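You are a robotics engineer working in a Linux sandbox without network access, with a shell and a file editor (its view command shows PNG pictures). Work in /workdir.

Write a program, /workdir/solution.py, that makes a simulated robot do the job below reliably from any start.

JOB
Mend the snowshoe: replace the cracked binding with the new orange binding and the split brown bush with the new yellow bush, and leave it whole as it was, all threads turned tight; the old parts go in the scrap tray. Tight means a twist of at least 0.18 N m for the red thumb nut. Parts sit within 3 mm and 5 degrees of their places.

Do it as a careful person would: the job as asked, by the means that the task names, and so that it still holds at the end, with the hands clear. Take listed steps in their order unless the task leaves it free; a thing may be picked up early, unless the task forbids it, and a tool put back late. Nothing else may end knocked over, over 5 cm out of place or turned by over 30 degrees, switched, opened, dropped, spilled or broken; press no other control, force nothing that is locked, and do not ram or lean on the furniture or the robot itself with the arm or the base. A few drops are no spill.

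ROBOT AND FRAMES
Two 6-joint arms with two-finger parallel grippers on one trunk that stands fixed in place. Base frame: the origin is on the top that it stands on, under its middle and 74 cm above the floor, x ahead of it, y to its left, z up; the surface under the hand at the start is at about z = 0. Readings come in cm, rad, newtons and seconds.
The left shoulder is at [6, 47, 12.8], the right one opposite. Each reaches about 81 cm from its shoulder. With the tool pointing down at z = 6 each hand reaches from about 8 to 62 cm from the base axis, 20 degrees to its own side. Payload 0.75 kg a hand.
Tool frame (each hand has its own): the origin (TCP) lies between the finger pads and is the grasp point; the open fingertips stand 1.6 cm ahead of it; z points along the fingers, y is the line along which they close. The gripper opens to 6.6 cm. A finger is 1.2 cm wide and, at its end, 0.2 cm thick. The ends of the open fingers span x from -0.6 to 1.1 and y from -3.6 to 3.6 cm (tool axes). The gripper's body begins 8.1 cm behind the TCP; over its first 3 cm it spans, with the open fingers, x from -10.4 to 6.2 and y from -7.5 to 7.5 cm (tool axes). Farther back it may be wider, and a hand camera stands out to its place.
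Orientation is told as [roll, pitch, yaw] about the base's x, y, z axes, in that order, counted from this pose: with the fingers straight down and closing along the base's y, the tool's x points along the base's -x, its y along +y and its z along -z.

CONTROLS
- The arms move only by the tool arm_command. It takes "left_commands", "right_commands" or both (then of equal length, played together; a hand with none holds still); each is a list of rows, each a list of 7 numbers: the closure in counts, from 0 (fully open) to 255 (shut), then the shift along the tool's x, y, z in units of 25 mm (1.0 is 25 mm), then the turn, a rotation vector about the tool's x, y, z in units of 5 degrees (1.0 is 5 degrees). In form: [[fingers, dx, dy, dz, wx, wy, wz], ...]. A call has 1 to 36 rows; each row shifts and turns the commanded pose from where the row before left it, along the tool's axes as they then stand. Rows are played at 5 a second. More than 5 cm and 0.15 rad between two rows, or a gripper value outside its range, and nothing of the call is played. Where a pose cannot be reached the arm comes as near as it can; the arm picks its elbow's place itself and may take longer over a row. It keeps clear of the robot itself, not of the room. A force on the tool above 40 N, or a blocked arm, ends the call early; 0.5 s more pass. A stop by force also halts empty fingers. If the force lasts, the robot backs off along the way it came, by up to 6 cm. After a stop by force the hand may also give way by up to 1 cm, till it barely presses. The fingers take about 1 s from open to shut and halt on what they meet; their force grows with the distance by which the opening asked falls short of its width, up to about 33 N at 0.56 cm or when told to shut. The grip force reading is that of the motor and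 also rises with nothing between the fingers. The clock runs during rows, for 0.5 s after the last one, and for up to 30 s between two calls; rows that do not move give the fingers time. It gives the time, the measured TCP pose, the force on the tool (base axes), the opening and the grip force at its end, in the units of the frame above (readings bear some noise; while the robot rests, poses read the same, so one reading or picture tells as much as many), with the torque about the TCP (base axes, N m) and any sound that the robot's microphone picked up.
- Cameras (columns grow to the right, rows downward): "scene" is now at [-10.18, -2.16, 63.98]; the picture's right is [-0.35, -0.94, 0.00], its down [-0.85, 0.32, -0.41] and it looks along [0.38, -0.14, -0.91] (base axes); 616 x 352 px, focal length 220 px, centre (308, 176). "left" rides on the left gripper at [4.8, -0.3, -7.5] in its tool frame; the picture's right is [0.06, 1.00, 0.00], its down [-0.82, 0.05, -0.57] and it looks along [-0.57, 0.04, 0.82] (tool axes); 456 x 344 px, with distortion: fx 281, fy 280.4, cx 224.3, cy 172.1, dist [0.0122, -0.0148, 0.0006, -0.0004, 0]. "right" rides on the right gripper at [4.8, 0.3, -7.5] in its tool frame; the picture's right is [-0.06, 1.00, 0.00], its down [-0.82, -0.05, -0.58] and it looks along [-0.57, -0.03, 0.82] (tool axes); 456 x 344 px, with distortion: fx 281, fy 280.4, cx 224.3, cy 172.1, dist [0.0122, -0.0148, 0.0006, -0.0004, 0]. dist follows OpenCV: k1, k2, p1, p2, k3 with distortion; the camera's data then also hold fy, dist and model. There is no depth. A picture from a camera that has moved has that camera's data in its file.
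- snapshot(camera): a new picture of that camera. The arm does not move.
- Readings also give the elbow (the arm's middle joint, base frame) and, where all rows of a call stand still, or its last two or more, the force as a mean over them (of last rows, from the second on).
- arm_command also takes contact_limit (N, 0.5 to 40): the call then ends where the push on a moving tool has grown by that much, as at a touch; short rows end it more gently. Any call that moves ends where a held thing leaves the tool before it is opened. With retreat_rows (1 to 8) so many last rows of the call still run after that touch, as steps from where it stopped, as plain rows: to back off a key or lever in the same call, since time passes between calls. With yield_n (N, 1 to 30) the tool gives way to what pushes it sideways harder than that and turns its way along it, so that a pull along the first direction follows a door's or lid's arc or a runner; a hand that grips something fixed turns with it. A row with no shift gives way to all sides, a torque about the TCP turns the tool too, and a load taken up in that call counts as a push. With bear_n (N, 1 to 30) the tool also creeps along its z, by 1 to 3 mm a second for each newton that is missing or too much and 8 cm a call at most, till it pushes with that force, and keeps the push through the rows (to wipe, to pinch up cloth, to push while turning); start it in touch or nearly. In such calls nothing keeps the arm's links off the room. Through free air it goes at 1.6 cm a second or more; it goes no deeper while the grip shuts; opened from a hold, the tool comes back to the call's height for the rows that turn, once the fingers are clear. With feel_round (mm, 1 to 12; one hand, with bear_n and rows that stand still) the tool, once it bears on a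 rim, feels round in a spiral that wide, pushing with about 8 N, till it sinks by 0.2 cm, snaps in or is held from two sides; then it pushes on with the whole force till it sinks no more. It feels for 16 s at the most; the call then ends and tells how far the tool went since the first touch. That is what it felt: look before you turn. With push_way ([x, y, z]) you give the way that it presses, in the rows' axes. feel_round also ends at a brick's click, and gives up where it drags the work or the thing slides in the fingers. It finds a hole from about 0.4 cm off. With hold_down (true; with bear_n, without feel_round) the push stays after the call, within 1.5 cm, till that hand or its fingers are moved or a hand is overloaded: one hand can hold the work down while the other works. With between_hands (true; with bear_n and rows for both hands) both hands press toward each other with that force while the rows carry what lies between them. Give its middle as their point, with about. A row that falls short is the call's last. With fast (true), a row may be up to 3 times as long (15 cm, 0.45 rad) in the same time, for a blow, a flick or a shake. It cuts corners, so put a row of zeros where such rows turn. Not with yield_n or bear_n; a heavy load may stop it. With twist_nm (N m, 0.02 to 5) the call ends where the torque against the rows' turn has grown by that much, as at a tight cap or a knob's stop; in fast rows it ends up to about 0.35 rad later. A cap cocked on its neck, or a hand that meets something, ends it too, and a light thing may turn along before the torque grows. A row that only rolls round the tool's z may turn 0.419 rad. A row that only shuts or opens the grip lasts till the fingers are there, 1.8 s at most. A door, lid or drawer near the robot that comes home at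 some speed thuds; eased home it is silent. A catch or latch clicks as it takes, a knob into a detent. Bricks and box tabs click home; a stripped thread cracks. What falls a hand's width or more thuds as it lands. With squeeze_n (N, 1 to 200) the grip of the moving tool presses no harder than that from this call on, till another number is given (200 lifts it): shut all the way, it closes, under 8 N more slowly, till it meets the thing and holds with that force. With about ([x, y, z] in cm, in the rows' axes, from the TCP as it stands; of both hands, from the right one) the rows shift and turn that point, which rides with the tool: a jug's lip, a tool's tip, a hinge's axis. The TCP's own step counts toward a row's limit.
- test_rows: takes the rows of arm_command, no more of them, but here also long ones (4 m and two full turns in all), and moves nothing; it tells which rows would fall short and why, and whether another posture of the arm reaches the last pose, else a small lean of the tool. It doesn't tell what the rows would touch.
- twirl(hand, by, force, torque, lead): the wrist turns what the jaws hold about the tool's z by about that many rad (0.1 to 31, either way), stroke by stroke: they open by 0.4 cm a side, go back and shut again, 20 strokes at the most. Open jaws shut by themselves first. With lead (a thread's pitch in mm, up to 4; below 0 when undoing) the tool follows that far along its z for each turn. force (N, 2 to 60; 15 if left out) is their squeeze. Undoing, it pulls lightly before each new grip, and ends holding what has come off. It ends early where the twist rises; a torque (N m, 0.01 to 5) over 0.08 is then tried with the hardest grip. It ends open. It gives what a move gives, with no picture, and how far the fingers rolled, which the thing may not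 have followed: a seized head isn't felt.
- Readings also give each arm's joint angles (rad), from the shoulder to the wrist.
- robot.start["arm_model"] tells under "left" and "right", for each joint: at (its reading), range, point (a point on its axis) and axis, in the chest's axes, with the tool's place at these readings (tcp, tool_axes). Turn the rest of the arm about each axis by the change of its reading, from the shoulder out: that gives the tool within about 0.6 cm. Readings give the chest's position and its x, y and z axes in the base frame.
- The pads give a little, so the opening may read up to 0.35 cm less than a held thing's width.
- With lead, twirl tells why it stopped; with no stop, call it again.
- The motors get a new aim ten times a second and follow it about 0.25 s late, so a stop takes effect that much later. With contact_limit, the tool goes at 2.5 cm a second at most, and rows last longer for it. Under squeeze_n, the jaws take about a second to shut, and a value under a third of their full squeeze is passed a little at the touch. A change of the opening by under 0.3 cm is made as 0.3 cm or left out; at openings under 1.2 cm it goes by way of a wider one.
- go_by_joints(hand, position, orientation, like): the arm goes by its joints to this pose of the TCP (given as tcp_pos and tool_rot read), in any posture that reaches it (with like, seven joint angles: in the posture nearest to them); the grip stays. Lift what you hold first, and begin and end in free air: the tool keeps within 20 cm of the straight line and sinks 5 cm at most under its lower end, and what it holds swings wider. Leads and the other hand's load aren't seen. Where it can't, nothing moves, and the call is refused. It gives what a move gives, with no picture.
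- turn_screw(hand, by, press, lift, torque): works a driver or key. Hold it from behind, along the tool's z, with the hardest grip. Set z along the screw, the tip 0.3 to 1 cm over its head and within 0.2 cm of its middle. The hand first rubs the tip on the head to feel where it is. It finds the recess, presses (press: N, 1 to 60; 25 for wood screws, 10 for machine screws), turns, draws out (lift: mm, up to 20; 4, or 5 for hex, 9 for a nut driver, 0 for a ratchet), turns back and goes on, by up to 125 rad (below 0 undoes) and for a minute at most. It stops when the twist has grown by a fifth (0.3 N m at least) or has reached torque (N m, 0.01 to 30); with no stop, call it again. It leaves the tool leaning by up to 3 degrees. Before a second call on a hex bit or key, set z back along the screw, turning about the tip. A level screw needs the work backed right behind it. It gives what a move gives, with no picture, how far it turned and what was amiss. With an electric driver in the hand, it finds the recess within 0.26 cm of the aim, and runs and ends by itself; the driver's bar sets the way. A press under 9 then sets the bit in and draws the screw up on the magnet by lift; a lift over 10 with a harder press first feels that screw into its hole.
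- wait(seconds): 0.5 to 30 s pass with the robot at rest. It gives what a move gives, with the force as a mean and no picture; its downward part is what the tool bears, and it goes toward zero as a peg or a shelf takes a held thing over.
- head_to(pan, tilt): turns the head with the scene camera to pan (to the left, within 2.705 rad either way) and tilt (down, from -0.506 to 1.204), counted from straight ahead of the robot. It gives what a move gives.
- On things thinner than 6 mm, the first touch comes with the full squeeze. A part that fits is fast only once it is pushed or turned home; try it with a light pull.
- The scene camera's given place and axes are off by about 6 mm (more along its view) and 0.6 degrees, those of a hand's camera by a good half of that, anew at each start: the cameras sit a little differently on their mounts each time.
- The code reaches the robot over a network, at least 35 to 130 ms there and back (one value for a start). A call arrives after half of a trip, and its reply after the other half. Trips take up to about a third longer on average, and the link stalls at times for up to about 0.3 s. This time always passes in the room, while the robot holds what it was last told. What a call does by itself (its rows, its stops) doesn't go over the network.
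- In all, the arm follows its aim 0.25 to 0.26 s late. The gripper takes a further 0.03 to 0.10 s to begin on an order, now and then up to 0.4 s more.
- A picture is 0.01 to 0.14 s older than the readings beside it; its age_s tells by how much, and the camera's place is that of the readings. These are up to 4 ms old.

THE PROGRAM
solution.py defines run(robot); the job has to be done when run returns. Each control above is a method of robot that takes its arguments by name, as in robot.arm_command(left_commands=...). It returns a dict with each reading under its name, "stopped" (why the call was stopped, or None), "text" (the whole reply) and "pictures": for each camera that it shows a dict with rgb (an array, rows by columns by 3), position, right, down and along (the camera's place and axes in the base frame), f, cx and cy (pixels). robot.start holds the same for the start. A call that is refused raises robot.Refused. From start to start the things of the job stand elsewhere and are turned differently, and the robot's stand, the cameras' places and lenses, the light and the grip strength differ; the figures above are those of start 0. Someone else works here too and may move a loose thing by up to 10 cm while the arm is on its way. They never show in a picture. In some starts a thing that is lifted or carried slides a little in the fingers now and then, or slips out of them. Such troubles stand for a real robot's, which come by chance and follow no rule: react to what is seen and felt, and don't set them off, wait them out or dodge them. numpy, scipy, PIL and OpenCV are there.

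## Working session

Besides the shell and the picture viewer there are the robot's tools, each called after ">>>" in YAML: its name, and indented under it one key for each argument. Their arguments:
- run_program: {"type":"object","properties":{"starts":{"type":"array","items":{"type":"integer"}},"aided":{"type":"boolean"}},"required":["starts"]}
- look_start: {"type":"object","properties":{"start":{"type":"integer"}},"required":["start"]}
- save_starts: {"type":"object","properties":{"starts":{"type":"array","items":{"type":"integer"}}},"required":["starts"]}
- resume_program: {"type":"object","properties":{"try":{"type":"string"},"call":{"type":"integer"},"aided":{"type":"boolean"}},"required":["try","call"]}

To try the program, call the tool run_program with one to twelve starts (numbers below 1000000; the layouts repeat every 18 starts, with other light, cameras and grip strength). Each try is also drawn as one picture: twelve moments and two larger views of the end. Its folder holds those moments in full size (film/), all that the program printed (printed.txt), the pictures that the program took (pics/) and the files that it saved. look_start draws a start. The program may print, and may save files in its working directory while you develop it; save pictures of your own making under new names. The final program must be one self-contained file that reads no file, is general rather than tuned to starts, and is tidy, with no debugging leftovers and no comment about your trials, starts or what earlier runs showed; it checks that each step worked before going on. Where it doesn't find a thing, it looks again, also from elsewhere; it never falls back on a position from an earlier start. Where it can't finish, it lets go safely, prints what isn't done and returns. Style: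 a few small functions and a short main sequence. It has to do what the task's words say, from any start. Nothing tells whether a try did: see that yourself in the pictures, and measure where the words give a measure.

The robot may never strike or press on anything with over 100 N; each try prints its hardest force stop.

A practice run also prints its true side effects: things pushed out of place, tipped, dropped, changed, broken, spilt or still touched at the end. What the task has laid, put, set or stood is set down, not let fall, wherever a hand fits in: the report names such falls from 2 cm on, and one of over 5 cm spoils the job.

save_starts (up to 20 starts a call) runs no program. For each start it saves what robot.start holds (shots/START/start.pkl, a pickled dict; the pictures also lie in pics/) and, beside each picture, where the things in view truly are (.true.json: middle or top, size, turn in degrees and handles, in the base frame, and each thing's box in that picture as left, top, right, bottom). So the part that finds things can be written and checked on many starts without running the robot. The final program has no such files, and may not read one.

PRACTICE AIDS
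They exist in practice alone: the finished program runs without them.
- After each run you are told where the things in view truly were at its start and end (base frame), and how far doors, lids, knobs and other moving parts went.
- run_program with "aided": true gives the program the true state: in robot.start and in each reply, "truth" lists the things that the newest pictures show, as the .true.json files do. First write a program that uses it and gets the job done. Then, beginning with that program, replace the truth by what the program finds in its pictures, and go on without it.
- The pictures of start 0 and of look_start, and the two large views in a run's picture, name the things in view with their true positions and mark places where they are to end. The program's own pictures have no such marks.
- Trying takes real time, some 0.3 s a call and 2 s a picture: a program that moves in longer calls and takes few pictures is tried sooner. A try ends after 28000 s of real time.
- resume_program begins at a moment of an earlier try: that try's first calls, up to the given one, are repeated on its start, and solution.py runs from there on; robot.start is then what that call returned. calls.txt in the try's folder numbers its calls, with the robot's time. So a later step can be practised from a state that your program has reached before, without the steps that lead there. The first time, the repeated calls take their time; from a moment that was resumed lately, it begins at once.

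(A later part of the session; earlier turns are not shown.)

```bash
cd /workdir && f=runs/018_start4/log.txt; grep -n "=====" $f | tr '\n' ' '; echo; sed -n '/===== 2/,/===== 3/p' $f | cut -c1-175 | sed 's/  */ /g' | head -75
```

```text
1:   0    0.0  ===== 0 get_bearings 72:  37   89.1  ===== 1 bring_shoe_in_reach 73:  37   89.1  ===== 2 take_off_nuts 214: 227  441.0  ===== 3 take_off_bushes 275: 286  543.9  ===== 4 scrap_cracked_binding 302: 309  585.8  ===== 5 fit_new_binding 349: 368  672.8  ===== 6 fit_bushes 500: 584  971.1  ===== 7 fit_and_tighten_nuts 676: 875 1415.3  ===== 8 put_shoe_back 
 37 89.1 ===== 2 take_off_nuts
 37 89.1 hold_shoe
 38 93.2 mv l [31.71 17.86 10.95] tilt[ 0.3 -0.3] q5=-2.42 e=[ -1 11 -20 -1 5 3] Fz=-4.1 Tz=0.02 gap=6.6 miss [-0.1 -1.5 -0.5]
 40 96.8 mv l [31.52 17.98 3.89] tilt[ 0.2 -0.1] q5=-2.41 e=[ 2 16 -9 -6 4 7] Fz=7.3 Tz=0.06 gap=1.46 miss [-2. -0.3 0.4]
 41 98.9 mv l [31.61 17.81 2.89] tilt[ 0.6 -0.5] q5=-2.41 e=[ 3 35 -2 -7 -11 5] Fz=29.1 Tz=0.01 gap=1.56 miss [-1. -2. 9.4]
 41 98.9 unscrew nut
 41 98.9 sight_shoe right
 42 103.5 mv r [23.79 -4.25 12.94] tilt[-0. -0.4] q5=1.23 e=[-4 -8 5 5 -8 -7] Fz=-5.7 Tz=0.04 gap=6.6 miss [-0.8 2.9 -0.6]
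 43 103.5 fit snowshoe 0.24 [31.81 -4.66 0.04] [0. 0. 0.2] err [-1.9 -0.6 0.4] truetilt 0
 44 107.7 mv r [25.83 -4.62 10.75] tilt[ 0. -0.] q5=2.95 e=[-5 0 4 6 -2 3] Fz=6.8 Tz=0.1 gap=6.6 miss [-1.8 0.6 -2.5]
 46 111.4 mv r [26.12 -4.5 5.3 ] tilt[ 0.1 -0.2] q5=2.96 e=[ -2 -9 21 5 -13 -2] Fz=6.4 Tz=-0.02 gap=4.51 miss [ 1.1 1.9 -1. ]
 48 113.5 ct r [25.97 -4.67 5.18] tilt[-0.2 -0.5] q5=2.96 e=[ -1 -23 1 0 2 0] Fz=-4.2 Tz=-0.06 gap=3.6 miss [-0.3 0.1 14.8]
 50 115.2 shut r [26.06 -4.75 5.19] tilt[-0. -0.6] q5=2.96 e=[ 0 -22 0 8 -4 -3] Fz=-0.5 Tz=0.01 gap=2.4
 51 119.0 roll r [26.09 -4.72 5.24] tilt[-0.1 -0.6] q5=-2.89 e=[ 0 -22 2 7 -5 -6] Fz=0.5 Tz=0.0 gap=2.38
 53 123.7 roll r [26.03 -4.66 5.25] tilt[-0.2 -0.5] q5=2.89 e=[ 0 -23 4 4 -6 6] Fz=-1.2 Tz=-0.03 gap=3.67
 53 123.7 ct r [26.03 -4.66 5.25] tilt[-0.2 -0.5] q5=2.89 e=[ 0 -23 4 4 -6 6] Fz=-1.2 Tz=-0.03 gap=3.67 miss [ 0.3 0.2 15.5]
 55 125.4 shut r [26.04 -4.68 5.25] tilt[-0.2 -0.6] q5=2.89 e=[ -1 -23 2 4 -5 0] Fz=0.3 Tz=0.06 gap=2.38
 56 129.2 roll r [26.08 -4.65 5.29] tilt[-0.1 -0.4] q5=-2.89 e=[ -1 -22 1 5 -2 -10] Fz=1.3 Tz=0.0 gap=2.3
 58 133.8 roll r [26.02 -4.69 5.3 ] tilt[-0.3 -0.6] q5=2.89 e=[ -1 -22 2 3 -6 7] Fz=-1.6 Tz=0.07 gap=3.6
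 58 133.8 ct r [26.02 -4.69 5.3 ] tilt[-0.3 -0.6] q5=2.89 e=[ -1 -22 2 3 -6 7] Fz=-1.6 Tz=0.07 gap=3.6 miss [ 0.1 -0.1 16. ]
 60 135.6 shut r [26.06 -4.71 5.3 ] tilt[-0.1 -0.6] q5=2.89 e=[ -1 -23 1 7 -3 -2] Fz=0.2 Tz=0.05 gap=2.47
 61 139.3 roll r [26.08 -4.75 5.33] tilt[-0.2 -0.5] q5=-2.90 e=[ 0 -22 0 5 -3 -4] Fz=0.4 Tz=-0.09 gap=2.47
 63 144.0 roll r [26.03 -4.71 5.33] tilt[-0.4 -0.4] q5=2.89 e=[ 0 -22 1 1 -3 11] Fz=-1.2 Tz=0.04 gap=3.65
 63 144.0 ct r [26.03 -4.71 5.33] tilt[-0.4 -0.4] q5=2.89 e=[ 0 -22 1 1 -3 11] Fz=-1.2 Tz=0.04 gap=3.65 miss [ 0.2 -0.2 16.3]
 65 145.7 shut r [26.08 -4.72 5.33] tilt[-0.2 -0.5] q5=2.89 e=[ -1 -24 2 7 -4 -2] Fz=-0.2 Tz=0.0 gap=2.4
 66 149.5 roll r [26.13 -4.72 5.37] tilt[-0.3 -0.4] q5=-2.90 e=[ 1 -23 3 4 -4 -3] Fz=-0.8 Tz=0.04 gap=2.38
 68 154.2 roll r [26.15 -4.75 5.37] tilt[-0.3 -0.5] q5=2.89 e=[ 1 -24 4 5 -6 7] Fz=-4.6 Tz=-0.04 gap=3.67
 69 155.3 ct r [26. -4.68 5.4 ] tilt[-0.6 -0.3] q5=2.89 e=[ -2 -22 1 8 -3 0] Fz=-0.8 Tz=0.03 gap=3.67 miss [-0.1 0. 17. ]
 71 157.1 shut r [26.04 -4.7 5.4 ] tilt[-0.5 -0.3] q5=2.89 e=[ -1 -23 1 6 -3 -1] Fz=0.6 Tz=0.01 gap=2.38
 72 160.8 roll r [26.11 -4.67 5.41] tilt[-0.5 -0.2] q5=-2.90 e=[ 0 -24 3 5 -3 -3] Fz=-0.1 Tz=0.01 gap=2.3
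 74 165.5 roll r [26.02 -4.69 5.42] tilt[-0.6 -0.3] q5=2.89 e=[ 0 -23 2 3 -5 11] Fz=-2.2 Tz=0.09 gap=3.6
 74 165.5 ct r [26.02 -4.69 5.42] tilt[-0.6 -0.3] q5=2.89 e=[ 0 -23 2 3 -5 11] Fz=-2.2 Tz=0.09 gap=3.6 miss [ 0.1 -0.1 17.2]
 76 167.2 shut r [26.06 -4.71 5.42] tilt[-0.5 -0.3] q5=2.89 e=[ -1 -23 1 6 -3 -1] Fz=-0.3 Tz=-0.08 gap=2.47
 77 171.0 roll r [26.07 -4.74 5.45] tilt[-0.5 -0.5] q5=-2.90 e=[ -1 -23 3 7 -7 -4] Fz=0.3 Tz=0.01 gap=2.45
 79 175.8 roll r [26.03 -4.69 5.45] tilt[-0.7 -0.3] q5=2.89 e=[ 0 -23 3 2 -6 9] Fz=-3.3 Tz=-0.03 gap=3.65
 79 175.8 ct r [26.03 -4.69 5.45] tilt[-0.7 -0.3] q5=2.89 e=[ 0 -23 3 2 -6 9] Fz=-3.3 Tz=-0.03 gap=3.65 miss [ 0.2 -0. 17.5]
 81 177.4 shut r [26.05 -4.74 5.46] tilt[-0.8 -0.3] q5=2.88 e=[ 0 -22 0 4 -4 5] Fz=0.4 Tz=0.0 gap=2.42
 82 181.2 roll r [26.11 -4.72 5.51] tilt[-0.8 -0.3] q5=-2.90 e=[ 1 -24 4 3 -8 2] Fz=-0.1 Tz=0.01 gap=2.35
 84 185.9 roll r [26.11 -4.68 5.51] tilt[-0.7 -0.3] q5=2.89 e=[ 0 -24 5 4 -6 7] Fz=-0.8 Tz=0.03 gap=3.65
 85 187.1 ct r [26.05 -4.69 5.56] tilt[-0.9 -0.1] q5=2.89 e=[ 0 -21 0 6 4 7] Fz=-1.6 Tz=-0.02 gap=3.65 miss [ 0.4 -0.1 18.6]
 87 188.8 shut r [26.07 -4.71 5.55] tilt[-0.9 -0.3] q5=2.89 e=[ -2 -24 3 6 -6 0] Fz=-0.1 Tz=0.05 gap=2.38
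 88 192.5 roll r [26.12 -4.68 5.56] tilt[-0.9 -0.1] q5=-2.90 e=[ 0 -24 3 5 -4 1] Fz=0.1 Tz=0.0 gap=2.35
 91 194.4 fit nut 0.96 [26.07 -4.81 4.32] [0. 0. 0.2] err [-1.3 -1.1 0.7] truetilt 0
 91 194.4 park nut
 91 194.4 grasp right nut
 91 194.4 sight_shoe right
 92 196.5 mv r [26.13 -4.66 11.14] tilt[-0.7 0.1] q5=-2.91 e=[ -1 -40 -11 3 4 6] Fz=-10.6 Tz=-0.06 gap=4.54 miss [-0.3 0.3 1.4]
 93 204.2 mv r [23.83 -4.91 13.02] tilt[-0.1 -0.5] q5=1.21 e=[ 1 -41 11 3 -6 13] Fz=-1.2 Tz=-0.01 gap=4.54 miss [ 0.2 -2.2 0.2]
 95 205.2 fit snowshoe 0.25 [31.8 -4.71 0.04] [0. 0. 0.1] err [-2. -0.1 0.4] truetilt 0
 96 206.8 mv r [26.02 -4.37 11.42] tilt[0.4 0.9] q5=1.18 e=[-4 2 -1 5 -4 2] Fz=2.6 Tz=0.04 gap=6.6 miss [0.2 3.5 4.2]
 98 209.6 mv r [26. -4.76 7.62] tilt[-0.1 0. ] q5=1.17 e=[ 0 1 11 0 -9 12] Fz=7.0 Tz=0.08 gap=4.51 miss [ 0.1 -0.4 0.4]
 99 211.5 mv r [26.06 -4.76 6.03] tilt[-0.1 -0. ] q5=1.17 e=[ 2 -1 10 1 -7 15] Fz=7.3 Tz=-0.02 gap=4.51 miss [ 0.6 -0.4 -0.5]
 100 212.7 ct r [26.02 -4.75 6.17] tilt[-0.2 -0.1] q5=1.17 e=[ -1 -21 6 7 -12 3] Fz=-4.6 Tz=-0.03 gap=4.51 miss [ 0.2 -0.3 0.9]
 102 214.6 shut r [26.08 -4.72 6.27] tilt[-0.2 -0.1] q5=1.17 e=[ -1 -22 5 5 -8 7] Fz=0.5 Tz=-0.04 gap=2.45
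 102 214.6 set_down right [ 16.85 -14.72 0. 0. 0. 0. ]
 103 217.1 mv r [26.17 -4.61 11.09] tilt[-0.1 0. ] q5=1.16 e=[ -1 -44 -4 4 -1 7] Fz=-10.9 Tz=0.02 gap=2.45 miss [0.8 1.1 0.9]
 104 219.3 mv r [ 17.27 -14.86 10.88] tilt[-0.1 -0.2] q5=1.27 e=[ 9 -34 9 6 -5 19] Fz=-0.4 Tz=0.04 gap=2.45 miss [ 3.4 -1.4 -1.2]
 105 221.8 mv r [ 17.14 -14.8 3.37] tilt[-0.3 -0.3] q5=1.27 e=[ 10 2 14 4 -16 17] Fz=7.1 Tz=0.05 gap=2.45 miss [ 2.1 -0.7 1.8]
 106 224.0 mv r [ 17.23 -14.7 1.98] tilt[ 0.1 -0.1] q5=1.27 e=[ 8 6 17 8 -19 14] Fz=13.1 Tz=0.06 gap=2.45 miss [3. 0.2 3.9]
 108 225.7 unscrew nut
 108 225.7 sight_shoe right
 109 228.2 mv r [ 17.22 -14.72 10.95] tilt[0.2 0.1] q5=1.27 e=[ -1 -30 -13 4 7 7] Fz=-10.2 Tz=-0.01 gap=4.56 miss [-0.4 0.1 -0.5]
 110 230.4 mv r [23.69 -4.47 13.22] tilt[0. 0.1] q5=1.22 e=[-5 -4 4 5 -6 5] Fz=-5.3 Tz=-0.01 gap=4.56 miss [-1.1 2.5 2.2]
 112 231.4 fit snowshoe 0.24 [31.82 -4.73 0.05] [0. 0. 0.] err [-1.8 -0.3 0.5] truetilt 0
 113 235.8 mv r [37.64 -4.59 11.06] tilt[-0.1 -0.1] q5=2.95 e=[ -3 -9 10 5 -12 12] Fz=-3.9 Tz=0.05 gap=6.6 miss [0.1 1.3 0.6]
 115 239.9 mv r [37.74 -4.57 5.56] tilt[-0.2 -0. ] q5=2.95 e=[ 1 -12 35 -1 -24 10] Fz=5.6 Tz=0.02 gap=4.51 miss [1.2 1.6 1.6]
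 119 244.3 ct r [37.63 -4.67 5.71] tilt[-0.5 -0.5] q5=2.95 e=[ -1 -27 8 4 -1 6] Fz=-3.3 Tz=-0.01 gap=3.6 miss [ 0. 0.5 20.1]
 121 246.1 shut r [37.64 -4.67 5.84] tilt[-0.5 -0.6] q5=2.96 e=[ -1 -27 13 5 -14 5] Fz=-0.5 Tz=0.01 gap=2.3
 122 249.8 roll r [37.65 -4.67 5.92] tilt[-0.4 -0.7] q5=-2.90 e=[ -1 -28 17 7 -18 -2] Fz=-1.1 Tz=-0.09 gap=2.3
 124 254.5 roll r [37.65 -4.53 5.95] tilt[-0.4 -0.3] q5=2.89 e=[ -1 -28 18 3 -14 14] Fz=0.8 Tz=0.06 gap=3.6
 125 255.7 ct r [37.57 -4.7 5.97] tilt[-0.7 -0.7] q5=2.88 e=[ 0 -27 9 -2 -6 11] Fz=-5.4 Tz=-0.12 gap=3.6 miss [-0.5 0.2 22.7]
 127 257.6 shut r [37.62 -4.74 6.07] tilt[-0.5 -0.8] q5=2.88 e=[ 0 -27 11 7 -12 7] Fz=0.2 Tz=0.04 gap=2.47
 128 261.3 roll r [37.62 -4.74 6.12] tilt[-0.5 -0.9] q5=-2.90 e=[ 0 -27 13 7 -14 2] Fz=-1.7 Tz=-0.06 gap=2.47
 130 266.0 roll r [37.69 -4.51 6.23] tilt[-0.4 -0.3] q5=2.89 e=[ 0 -28 18 3 -10 12] Fz=2.4 Tz=0.06 gap=3.65
 133 269.5 ct r [37.58 -4.66 6.36] tilt[-0.7 -0.8] q5=2.88 e=[ -1 -28 9 -1 -4 8] Fz=-4.7 Tz=-0.09 gap=3.65 miss [-0.4 0.6 26.6]
```

```bash
cd /workdir && cat > lg.sh <<'E'
#!/bin/bash
# lg.sh run from to [filter-out regex] : compact log between call numbers
awk -v a=$2 -v b=$3 '$1>=a && $1<=b' runs/$1/log.txt | grep -Ev "${4:-zzzz}" | sed -E 's/^ *([0-9]+) +[0-9.]+ /\1/; s/  +/ /g; s/\[ /[/g; s/ \]/]/g; s/ truetilt 0//' | cut -c1-${5:-150}
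E
chmod +x lg.sh; ./lg.sh 018_start4 146 175 ' roll | ct '; echo ...; ./lg.sh 018_start4 236 262 ' mv l.* 1[0-9]\.[0-9]+\] '; echo ...; ./lg.sh 018_start4 325 368
```

```text
150 shut r [37.62 -4.64 7.51] tilt[-1. -1.1] q5=2.88 e=[0 -27 15 2 -15 12] Fz=-5.6 Tz=-0.03 gap=0.0
151 raised Missed('the jaws did not shut on the nut')
151 put_aside right
151 unscrew nut
151 sight_shoe right
152 mv r [37.71 -4.36 11.16] tilt[-1. -0.9] q5=2.88 e=[-1 -59 22 0 -15 7] Fz=-9.1 Tz=-0.01 gap=4.56 miss [0.6 2.7 1.6]
153 mv r [23.81 -4.76 13.16] tilt[0.2 0.1] q5=1.22 e=[1 -43 19 5 -15 11] Fz=3.4 Tz=0.01 gap=4.56 miss [-0.1 -0.3 1.6]
155 fit snowshoe 0.24 [31.87 -4.81 0.04] [0. 0. 0.1] err [-2.3 -1.1 0.4]
156 mv r [37.53 -4.66 11.08] tilt[-0.2 0.1] q5=2.95 e=[-5 -8 10 2 -12 16] Fz=-3.6 Tz=0.02 gap=6.55 miss [-1.4 1.5 0.8]
158 mv r [37.72 -4.65 5.61] tilt[-0.1 -0.1] q5=2.95 e=[-4 -13 39 1 -29 12] Fz=5.9 Tz=0.07 gap=4.56 miss [0.5 1.6 2.1]
162 shut r [37.68 -4.79 5.62] tilt[-0.3 -0.6] q5=2.96 e=[-1 -31 20 5 -20 9] Fz=-0.7 Tz=0.0 gap=2.47
168 shut r [37.71 -4.84 5.69] tilt[0. -0.8] q5=2.87 e=[-3 -30 15 8 -14 12] Fz=-0.1 Tz=-0.07 gap=2.35
173 shut r [37.7 -4.79 5.82] tilt[-0.2 -0.7] q5=2.88 e=[0 -32 18 3 -17 11] Fz=-0.9 Tz=-0.03 gap=2.45
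...
236 mv r [37.85 -4.79 5.69] tilt[-0.1 -0.] q5=0.98 e=[-6 -6 23 4 -16 21] Fz=5.6 Tz=-0.01 gap=4.51 miss [0.7 0.8 -1.1]
237 mv r [37.84 -4.81 4.38] tilt[0. 0.1] q5=0.98 e=[-2 -3 23 4 -18 18] Fz=6.9 Tz=0.05 gap=4.51 miss [0.6 0.5 0.8]
238 ct r [37.81 -4.9 4.39] tilt[-0.1 -0.3] q5=0.97 e=[-2 -23 12 7 -10 17] Fz=-2.8 Tz=-0.06 gap=4.51 miss [0.3 -0.4 0.9]
240 shut r [37.8 -4.88 4.46] tilt[-0.2 -0.3] q5=0.97 e=[-2 -22 13 2 -15 17] Fz=0.1 Tz=-0.01 gap=2.09
240 set_down right [19.99 -20.41 0. 0. 0. 0.]
241 mv r [37.72 -4.76 10.81] tilt[-0.4 -0.6] q5=0.97 e=[-5 -50 8 4 -12 18] Fz=-1.4 Tz=0.0 gap=2.09 miss [-0.7 1.1 -1.9]
242 mv r [20.1 -20.63 10.69] tilt[-0.2 -0.6] q5=1.13 e=[6 -29 11 9 -10 26] Fz=1.2 Tz=0.06 gap=2.09 miss [1. -2.1 -3.1]
243 mv r [20.22 -20.6 3.32] tilt[0.2 0.1] q5=1.13 e=[11 7 8 9 -8 28] Fz=6.9 Tz=0.02 gap=2.09 miss [2.1 -1.8 1.6]
244 mv r [20.18 -20.73 1.92] tilt[0.1 0.2] q5=1.12 e=[12 16 4 8 -12 32] Fz=15.0 Tz=0.07 gap=2.09 miss [1.8 -3.1 3.6]
248 mv l [33.87 46.73 24.75] tilt[0.1 -0.4] q5=0.02 e=[1 -11 -26 6 7 0] Fz=-10.3 Tz=0.05 gap=1.46 miss [-1.3 -2.7 -0.5]
248 scrap split bush
249 mv r [20.66 -21.19 10.83] tilt[0.3 0.] q5=1.09 e=[10 -26 -4 6 -3 30] Fz=-10.7 Tz=0.04 gap=4.49 miss [2.3 -2.7 -1.7]
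250 mv r [35.17 -46.64 24.7] tilt[0.1 0.4] q5=0.05 e=[-13 -61 32 -2 1 14] Fz=-10.1 Tz=-0.06 gap=4.49 miss [11.7 3.6 -1.]
250 find left scrap tray
253 search scrap tray r14 0.55 [32.9 40.13 -3.38]
253 fit scrap tray 0.39 [32.47 40.25 -0.25] [0. 0. -193.2] err [-1.3 0.5 -2.5]
253 grasp left split bush
253 sight_shoe left
255 fit snowshoe 0.32 [31.97 -4.8 -0.03] [0. 0. 0.1] err [-2.3 -0. -0.3]
258 mv l [25.91 -4.68 5.26] tilt[-0.3 1.1] q5=-1.19 e=[4 6 -1 -6 -8 1] Fz=6.2 Tz=-0.01 gap=4.49 miss [-2.5 1.3 -5.4]
259 mv l [25.89 -4.71 4.08] tilt[-0.2 0.6] q5=-1.19 e=[4 -38 -7 -5 -5 1] Fz=-0.7 Tz=0.05 gap=4.49 miss [-2.7 1. -2.2]
260 ct l [26.15 -4.84 4.1] tilt[0.6 0.3] q5=-1.19 e=[-2 -10 -17 0 2 1] Fz=0.2 Tz=0.02 gap=4.49 miss [-0.2 -0.3 -2.]
262 shut l [26.03 -4.73 3.94] tilt[0.6 0.6] q5=-1.19 e=[-1 -10 -23 -4 6 -1] Fz=0.0 Tz=-0.04 gap=2.71
...
326 shut r [37.51 -36.45 5.92] tilt[-0.4 -0.4] q5=0.19 e=[-3 -24 22 1 -8 19] Fz=0.3 Tz=0.04 gap=1.7
326 slip_on right [31.93 -4.77 2. 0. 0. 0.]
327 mv r [37.7 -36.31 13.14] tilt[-0.5 -0.2] q5=0.18 e=[-3 -47 16 0 -6 22] Fz=-11.6 Tz=-0.01 gap=1.7 miss [2. 1.4 0.4]
328 mv r [31.8 0.4 12.92] tilt[-0.9 -0.1] q5=1.11 e=[-1 -6 -3 7 -3 24] Fz=-9.3 Tz=0.0 gap=1.7 miss [-2.2 -1.2 -1.8]
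329 mv r [31.84 0.43 11.91] tilt[-0.9 -0.1] q5=1.11 e=[-10 -33 32 5 -23 18] Fz=5.3 Tz=0.07 gap=1.7 miss [-1.8 -0.8 1.7]
330 fit orange binding 0.29 [31.68 -4.79 5.96] [0. 0.5 0.2] err [-2.2 0.1 -1.4] truetilt 1
331 mv r [31.96 0.12 10.53] tilt[-0.4 -1.] q5=1.12 e=[-4 -5 11 8 -13 15] Fz=6.1 Tz=0.09 gap=1.7 miss [-0.9 -3.3 -3.7]
336 ct r [31.94 0.4 10.25] tilt[0.2 -0.1] q5=1.12 e=[-4 -33 16 5 -15 26] Fz=5.6 Tz=0.07 gap=1.7 miss [-1.1 -0.5 -6.6]
337 mv r [31.94 0.39 10.24] tilt[-0.2 -0.4] q5=1.12 e=[-11 -5 3 11 -7 13] Fz=-2.3 Tz=-0.01 gap=1.7 miss [-1.1 -0.5 0.4]
339 fit orange binding 0.29 [31.94 -5.04 4.59] [-2.4 0.2 0.6] err [-1.6 -1.4 -0.1] truetilt 3
340 mv r [32.06 0.49 11.59] tilt[-0.2 1.6] q5=1.11 e=[-9 -64 39 9 -24 19] Fz=3.4 Tz=0.05 gap=1.7 miss [-0.1 0.4 0.3]
341 fit orange binding 0.27 [31.88 -4.76 5.8] [-1. 0. -0.2] err [-1.6 -0.6 -1.] truetilt 1
342 mv r [32.03 0.14 10.89] tilt[-0.5 2.4] q5=1.10 e=[-5 -54 22 4 -19 18] Fz=1.6 Tz=0.01 gap=1.7 miss [-0.5 -2.4 0.6]
347 ct r [32.05 0.26 10.45] tilt[-0.5 2.7] q5=1.10 e=[-3 -34 19 5 -22 19] Fz=-1.9 Tz=0.05 gap=1.7 miss [-0.3 -1.3 -3.9]
348 mv r [31.89 0.47 10.44] tilt[0.1 2.8] q5=1.11 e=[-4 0 3 4 -14 20] Fz=5.2 Tz=0.1 gap=1.7 miss [-1.8 0.9 3.]
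350 fit orange binding 0.29 [31.83 -4.62 4.58] [-0.2 -0.3 0.1] err [-1.7 -0.2 -1.2] truetilt 1
351 mv r [31.99 0.33 11.71] tilt[-0.1 3.1] q5=1.11 e=[-10 -54 1 6 -5 11] Fz=-10.7 Tz=-0.02 gap=1.7 miss [-1.9 -0.2 1.5]
352 fit orange binding 0.28 [31.86 -4.8 5.82] [0.3 0.1 0.] err [-2.4 -0. -1.8] truetilt 1
353 mv r [32.06 0.17 10.66] tilt[-0.2 2.2] q5=1.10 e=[-4 -7 23 5 -20 19] Fz=4.8 Tz=0.07 gap=1.7 miss [-1. -2.2 -1.7]
358 ct r [31.95 0.45 9.91] tilt[0.6 2.7] q5=1.11 e=[-7 -33 12 3 -11 16] Fz=2.1 Tz=0.07 gap=1.7 miss [-2.1 0.7 -9.1]
359 mv r [31.94 0.35 9.95] tilt[0.1 2.7] q5=1.11 e=[-12 -4 -8 10 2 10] Fz=-5.5 Tz=-0.08 gap=1.7 miss [-2.2 -0.3 -1.7]
361 fit orange binding 0.28 [31.9 -4.84 4.21] [-0.6 0.3 0.4] err [-2. -0.4 -0.9]
362 mv r [31.83 0.17 8.11] tilt[0.5 3.7] q5=1.11 e=[-6 12 6 8 0 18] Fz=6.4 Tz=0.08 gap=1.7 miss [-1.7 -1.1 3.6]
364 sight_shoe right
365 mv r [31.4 0.22 11.47] tilt[0.9 3.6] q5=1.13 e=[-6 -49 2 7 -10 18] Fz=-9.4 Tz=-0.03 gap=4.51 miss [-1.3 -0.9 4.7]
366 mv r [23.62 -5.22 13.19] tilt[0.2 0.1] q5=1.22 e=[-3 -30 4 5 -9 22] Fz=2.3 Tz=0.03 gap=4.51 miss [-3.1 -4.4 1.9]
368 fit snowshoe 0.24 [31.9 -4.76 0.04] [0. 0. -0.] err [-2. -0.6 0.4]
368 fit orange binding 0.58 [31.86 -4.83 1.92] [0. 0. 0.2] err [-1.4 -0.3 -0.8]
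368 ===== 6 fit_bushes
368 mount new bush
368 grasp right new bush
368 find right new bush
```

```bash
cd /workdir && cat core.py && cat dev.py
```

```text
import numpy as np
from scipy.spatial.transform import Rotation as Rot

DOWN = np.diag([-1., 1, -1])
LINK_TO_TOOL = np.array([[0., 0, 1], [0, 1, 0], [-1, 0, 0]])
UP = np.array([0., 0, 1])


def turn(vector):
    return Rot.from_rotvec(vector).as_matrix()


def turn_of(matrix):
    return Rot.from_matrix(matrix).as_rotvec()


def facing(yaw, pitch=0.):
    return turn(UP * yaw) @ turn([0, pitch, 0]) @ DOWN


def placed(pose):
    """Axes and origin of poses [x, y, z, tilt about x, tilt about y, yaw]."""
    return turn(pose[..., 3:] * [1, 1, 0]) @ turn(pose[..., 3:] * UP), pose[..., :3]


def pose_of(rot, origin):
    tilt = np.cross(UP, rot[:, 2])
    tilt *= np.arccos(np.clip(rot[2, 2], -1, 1)) / (np.linalg.norm(tilt) + 1e-9)
    return np.r_[origin, tilt + UP * turn_of(turn(-tilt) @ rot)]


class Arm:
    def __init__(self, robot, side):
        self.robot, self.side = robot, side
        model = robot.start['arm_model'][side]
        chain = np.array([model['point'][i] for i in (1, 3, 5)] + [model['tcp']])
        self.shoulder = chain[0] + np.round(robot.start['chest position'], 1)
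        self.links = np.linalg.norm(np.diff(chain, axis=0), axis=1)
        self.offset, self.mount = np.zeros(6), np.zeros(6)
        self.closure, self.load, self.grasp = 0, None, None
        self.read(robot.start)
        self.aim = self.ik(self.fk(self.q)[0] + .45 * UP, DOWN)
        self.way = np.zeros(6)
        self.trim = np.zeros((2, 6))

    def fk(self, q):
        upper = Rot.from_euler('ZY', q[..., :2]).as_matrix()
        fore = upper @ turn(q[..., 2:3] * [0, 1, 0])
        hand = fore @ Rot.from_euler('XYX', q[..., 3:]).as_matrix()
        pos = self.shoulder + sum(l * r[..., 0] for l, r in zip(self.links, (upper, fore, hand)))
        return pos, hand @ LINK_TO_TOOL

    def ik(self, pos, rot):
        a, b, c = self.links
        x, y, z = pos - c * rot[:, 2] - self.shoulder
        bend = np.arccos(np.clip((x * x + y * y + z * z - a * a - b * b) / (2 * a * b), -1, 1))
        lift = -np.arctan2(z, np.hypot(x, y)) - np.arctan2(b * np.sin(bend), a + b * np.cos(bend))
        fore = Rot.from_euler('ZY', [np.arctan2(y, x), lift + bend]).as_matrix()
        wrist = Rot.from_matrix(fore.T @ rot @ LINK_TO_TOOL.T).as_euler('XYX')
        return np.r_[np.arctan2(y, x), lift, bend, wrist]

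    def read(self, reply):
        self.reply = reply
        rot = Rot.from_euler('xyz', reply[self.side + '_tool_rot']).as_matrix() @ DOWN
        self.q = self.ik(np.array(reply[self.side + '_tcp_pos']), rot)
        self.gap = reply[self.side + '_finger_gap']

    @property
    def pose(self):
        return self.fk(self.q + self.offset)

    def joints(self, pos, rot):
        """Readings that put the tool at a pose; beyond its reach the tool leans outward."""
        pos = np.array(pos, float)
        across = np.cross(pos - self.shoulder, UP)
        for lean in np.arange(0, .8, .004):
            q = self.ik(pos, turn(across * lean / np.linalg.norm(across)) @ rot) - self.offset
            if min(q[2], q[2] + self.offset[2]) > .3:
                break
        q[5] = (q[5] + np.pi) % (2 * np.pi) - np.pi
        return q

    def lead(self, q, way):
        fore = self.links[1] * np.cos(q[1] + q[2]) / 40
        whole = fore + self.links[0] * np.cos(q[1]) / 40
        friction = np.array([2, 17 * whole, 10 * fore, 2.5, 3.5, 3.3]) / 1000 + self.trim[0]
        return way * friction - np.array([0, 15 * whole, 3 * fore, 0, 0, 0]) / 1000 + self.trim[1]

    def send(self, rows, **options):
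        for i in range(0, len(rows), 36):
            batch = [[self.closure, *map(float, row)] for row in rows[i:i + 36]]
            self.read(self.robot.arm_command(**{self.side + '_commands': batch}, **options))
            if self.reply['stopped'] or 'now the measured' in self.reply['text']:
                self.aim = self.q.copy()
                return False
        return True

    def play(self, aims, rest=1, **options):
        pos, rot = self.fk(np.array([self.aim, *aims]))
        back = rot[:-1].transpose(0, 2, 1)
        shifts = np.einsum('nij,nj->ni', back, np.diff(pos, axis=0)) / 2.5
        turns = np.degrees(turn_of(back @ rot[1:])) / 5
        self.aim = aims[-1].copy()
        return self.send([*np.round(np.c_[shifts, turns], 7), *np.zeros((rest, 6))], **options)

    def line(self, goal, step):
        ends = self.fk(np.array([self.q, goal]) + self.offset)[0] - self.shoulder
        polar = np.c_[np.hypot(*ends.T[:2]), np.arctan2(ends[:, 1], ends[:, 0]), ends[:, 2]]
        length = np.linalg.norm(np.diff(polar, axis=0) * [1, polar[:, 0].max(), 1])
        d = goal - self.q
        swing = abs(d[5] - d[0]) + abs(d[3]) + abs(d[1] + d[2] + d[4])
        path = [self.q]
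        for f in np.linspace(0, 1, int(max(length / step, swing / .125)) + 2)[1:]:
            r, angle, z = polar[0] + f * (polar[1] - polar[0])
            pos = self.shoulder + [r * np.cos(angle), r * np.sin(angle), z]
            path.append(self.joints(pos, self.fk(self.q + f * d + self.offset)[1]))

    def follow(self, path, rest=2, **options):
        way, aims = np.zeros(6), []
        moving = np.ptp(path, axis=0) > 1e-3
        for before, after in zip(path, path[1:]):
            way = np.where(moving & (abs(after - before) > 1e-4), np.sign(after - before), way)
            aims = aims or [before + self.lead(before, way)]
            aims.append(after + self.lead(after, way))
        self.way = way
        return self.play(aims, rest, **options)

    def move(self, pos, rot, step=3., learn=True, rest=2, **options):
        path = self.line(self.joints(pos, rot), step)
        done = self.follow(path, rest, **options)
        if done and learn:
            miss = (abs(path[-1] - path[0]) > .015) * np.clip(path[-1] - self.q, -.015, .015)
            self.trim += [.1 * miss * self.way, .2 * miss]
        return done

    def centre(self, pos, rot, lever=0., tol=.04, tries=5):
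        """Trims with the wrist alone, till the held thing or the TCP is over its place; lever weighs its yaw."""
        point = self.grasp[1] if self.load else np.zeros(3)

        def miss(q):
            here, axes = self.fk(q + self.offset)
            return np.r_[(here - pos + (axes - rot) @ point)[:2], lever * turn_of(axes @ rot.T)[2]]
        for _ in range(tries):
            off = miss(self.q)
            if np.linalg.norm(off) < tol:
                break
            slope = np.array([miss(self.q + nudge) - off for nudge in 1e-3 * np.eye(6)[3:]]).T / 1e-3
            change = np.linalg.solve(slope.T @ slope + .1 * np.eye(3), -slope.T @ off)
            self.follow(np.array([self.q, self.q + np.r_[0, 0, 0, change]]), 1)

    def relax(self):
        """Takes the strain off the joints, so that the hand neither presses nor creeps."""
        self.play([self.q + self.lead(self.q, 0)], 0)

    def roll(self, to, pace=.41, rest=1, **options):
        n = int(abs(to - self.aim[5]) / pace) + 1
        return self.play(np.linspace(self.aim, np.r_[self.aim[:5], to], n + 1)[1:], rest, **options)

    def jaws(self, closure, **options):
        self.closure = closure
        self.send(np.zeros((1, 6)), **options)

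    def hold(self, thing):
        (pos, rot), (axes, origin) = self.pose, placed(thing.pose)
        self.load, self.grasp = thing, (rot.T @ axes, (origin - pos) @ rot)

    def load_pose(self):
        pos, rot = self.pose
        return pose_of(rot @ self.grasp[0], pos + rot @ self.grasp[1])

    def hand_for(self, pose):
        """The hand's pose that brings the held thing to a pose."""
        axes, origin = placed(pose)
        rot = axes @ self.grasp[0].T
        return origin - rot @ self.grasp[1], rot
"""Dev harness: runs job steps with a log file, checkpoints and truth comparisons."""
import pickle, traceback, functools, copy
import job, vision, core
from job import *
np.set_printoptions(precision=2, suppress=True, linewidth=250)
class Log:
    def __init__(s, robot, n=0):
        s.r=robot; s.start=robot.start; s.Refused=robot.Refused; s.n=n; s.t=robot.start['time_s']; s.log=[]; s.truth=[]; s.f=open('log.txt','w'); s.depth=0; s.views=[]
    def say(s,*a): print(f'{s.n:4d} {s.t:6.1f}','  '*s.depth,*a,file=s.f,flush=True)
    def __getattr__(s,n):
        if n.startswith('__'): raise AttributeError(n)
        def f(**k):
            r=getattr(s.r,n)(**k); s.n+=1; s.t=r.get('time_s',s.t)
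            if 'truth' in r: tr=r['truth']; s.truth=[t for t in (tr if isinstance(tr,list) else tr['things']) if 'centre' in t]
            s.log.append((s.n,n,k,{a:b for a,b in r.items() if a!='pictures'}))
            for l in r['text'].split('\n'):
                if n!='snapshot' and l and not l.startswith(('time_s','left_','right_','chest','head','left joints allow','right joints allow')): s.say('!!',l[:200])
            return r
        return f
NAMES={'snowshoe':('blue snowshoe',4.6,None),'orange binding':('orange binding',3.5,2.7),'cracked binding':('cracked binding',3.5,2.7),'scrap tray':('scrap tray',0,None),'nut':('red thumb nut',0,.75),'new bush':('yellow bush',0,.6),'sound bush':('yellow bush',0,.6),'split bush':('brown bush',0,.6)}
def true_pose(R,thing):
    n,off,h=NAMES[thing.name];c=[t for t in R.truth if n in t['name']]
    if not c: return None
    t=min(c,key=lambda t:span(np.array(t['centre']),thing.pose));y=np.radians(t['yaw']+90)
    return np.r_[np.array(t['centre'][:2])-off*np.array([-np.sin(y),np.cos(y)]),0 if h is None else t['centre'][2]-h,np.radians(t.get('tilt',0)),0,y]
def hand(a):
    p,r=a.pose;x=a.reply
    return f"{a.side[0]} {p} tilt{np.round(np.degrees(r[:2,2]),1)} q5={a.q[5]:.2f} e={np.round(1000*(a.aim-a.q)).astype(int)} Fz={x[a.side+'_contact_force'][2]} Tz={x[a.side+'_ft_torque'][2]} gap={a.gap}"
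def instrument(R,bench):
    def wrap(mod,name,after=None,enter=True):
        f=getattr(mod,name)
        @functools.wraps(f)
        def g(*a,**k):
            if enter: R.say(name,*[x.name if isinstance(x,Thing) else x.side if isinstance(x,Arm) else np.round(x,2) for x in a if isinstance(x,(Thing,Arm,np.ndarray))]);R.depth+=1
            try: out=f(*a,**k)
            except Exception as e:
                if enter: R.say('raised',repr(e))
                raise
            finally: R.depth-=enter
            if after: after(out,*a,**k)
            return out
        setattr(mod,name,g)
    def fitted(out,t,views,*a,**k):
        p=true_pose(R,t);v=views[0];v.arm and R.views.append((R.n,v.arm.side,v.q,v.arm.gap,v.arm.offset.copy(),v.arm.mount.copy(),t.name,t.pose.copy(),out,bench.shoe.pose.copy(),R.truth))
        R.say(f'fit {t.name} {out:.2f}',t.pose[:3],np.round(np.degrees(t.pose[3:]),1),'' if p is None else f'err {np.round(10*(t.pose-p)[:3],1)} truetilt {np.degrees(p[3]):.0f}')
    for n in 'survey find sight_shoe calibrate grasp set_down slip_on scrap mount hold_shoe drag_shoe unscrew tighten park put_aside'.split(): wrap(job,n)
    wrap(job,'fit',fitted,False)
    wrap(job,'search',lambda out,t,v,reach,sw: (reach>1 or out<.3) and R.say(f'search {t.name} r{reach} {out:.2f}',t.pose[[0,1,5]]),False)
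    wrap(job,'adjust',lambda out,*a: R.say(f'adjust {out:.2f}',bench.shoe.pose[[0,1,5]]),False)
    wrap(Arm,'move',lambda out,a,p,*x,**k: R.say('mv',hand(a),'miss',np.round(10*(a.pose[0]-p),1)),False)
    wrap(Arm,'centre',lambda out,a,p,*x,**k: R.say('ct',hand(a),'miss',np.round(10*(a.pose[0]-p),1)),False)
    wrap(Arm,'roll',lambda out,a,*x,**k: R.say('roll',hand(a)),False)
    wrap(Arm,'jaws',lambda out,a,c,**k: c==255 and R.say('shut',hand(a)),False)
def state(b):
    i=b.things.index
    return copy.deepcopy(dict(arms=[{k:(i(v) if k=='load' and v else v) for k,v in a.__dict__.items() if k!='robot'} for a in b.arms],poses=[t.pose for t in b.things],seats={i(t):s for t,s in b.seats.items()},mounted=[i(t) for t in b.mounted],home=b.shoe_home))
def restore(b,s):
    for a,d in zip(b.arms,s['arms']): a.__dict__.update(d)
    for t,p in zip(b.things,s['poses']): t.pose=p
    b.seats={b.things[i]:x for i,x in s['seats'].items()};b.mounted={b.things[i] for i in s['mounted']};b.shoe_home=s['home']
def go(robot,first=0,last=99,source=None,extra=None):
    n=0
    if source:
        n,s,model=pickle.load(open(f'/workdir/runs/{source}/ck{first}.pkl','rb'));robot.start.setdefault('arm_model',model)
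    R=Log(robot,n);b=Bench(R)
    if source: restore(b,s)
    instrument(R,b);marks=[]
    try:
        for k,step in list(enumerate(job.STEPS))[first:last]:
            pickle.dump((R.n,state(b),robot.start['arm_model']),open(f'ck{k}.pkl','wb'));R.say('=====',k,step.__name__);marks.append(f'{k}@{R.n}')
            step(b)
        if extra: extra(b,R)
        print('done',R.n,R.t,*marks)
    except Exception as e:
        print('FAILED',R.n,R.t,repr(e),*marks);R.say(traceback.format_exc())
    try:
        if last==99: clear_hands(b)
    finally: pickle.dump((R.log,R.views),open('log.pkl','wb'))
```

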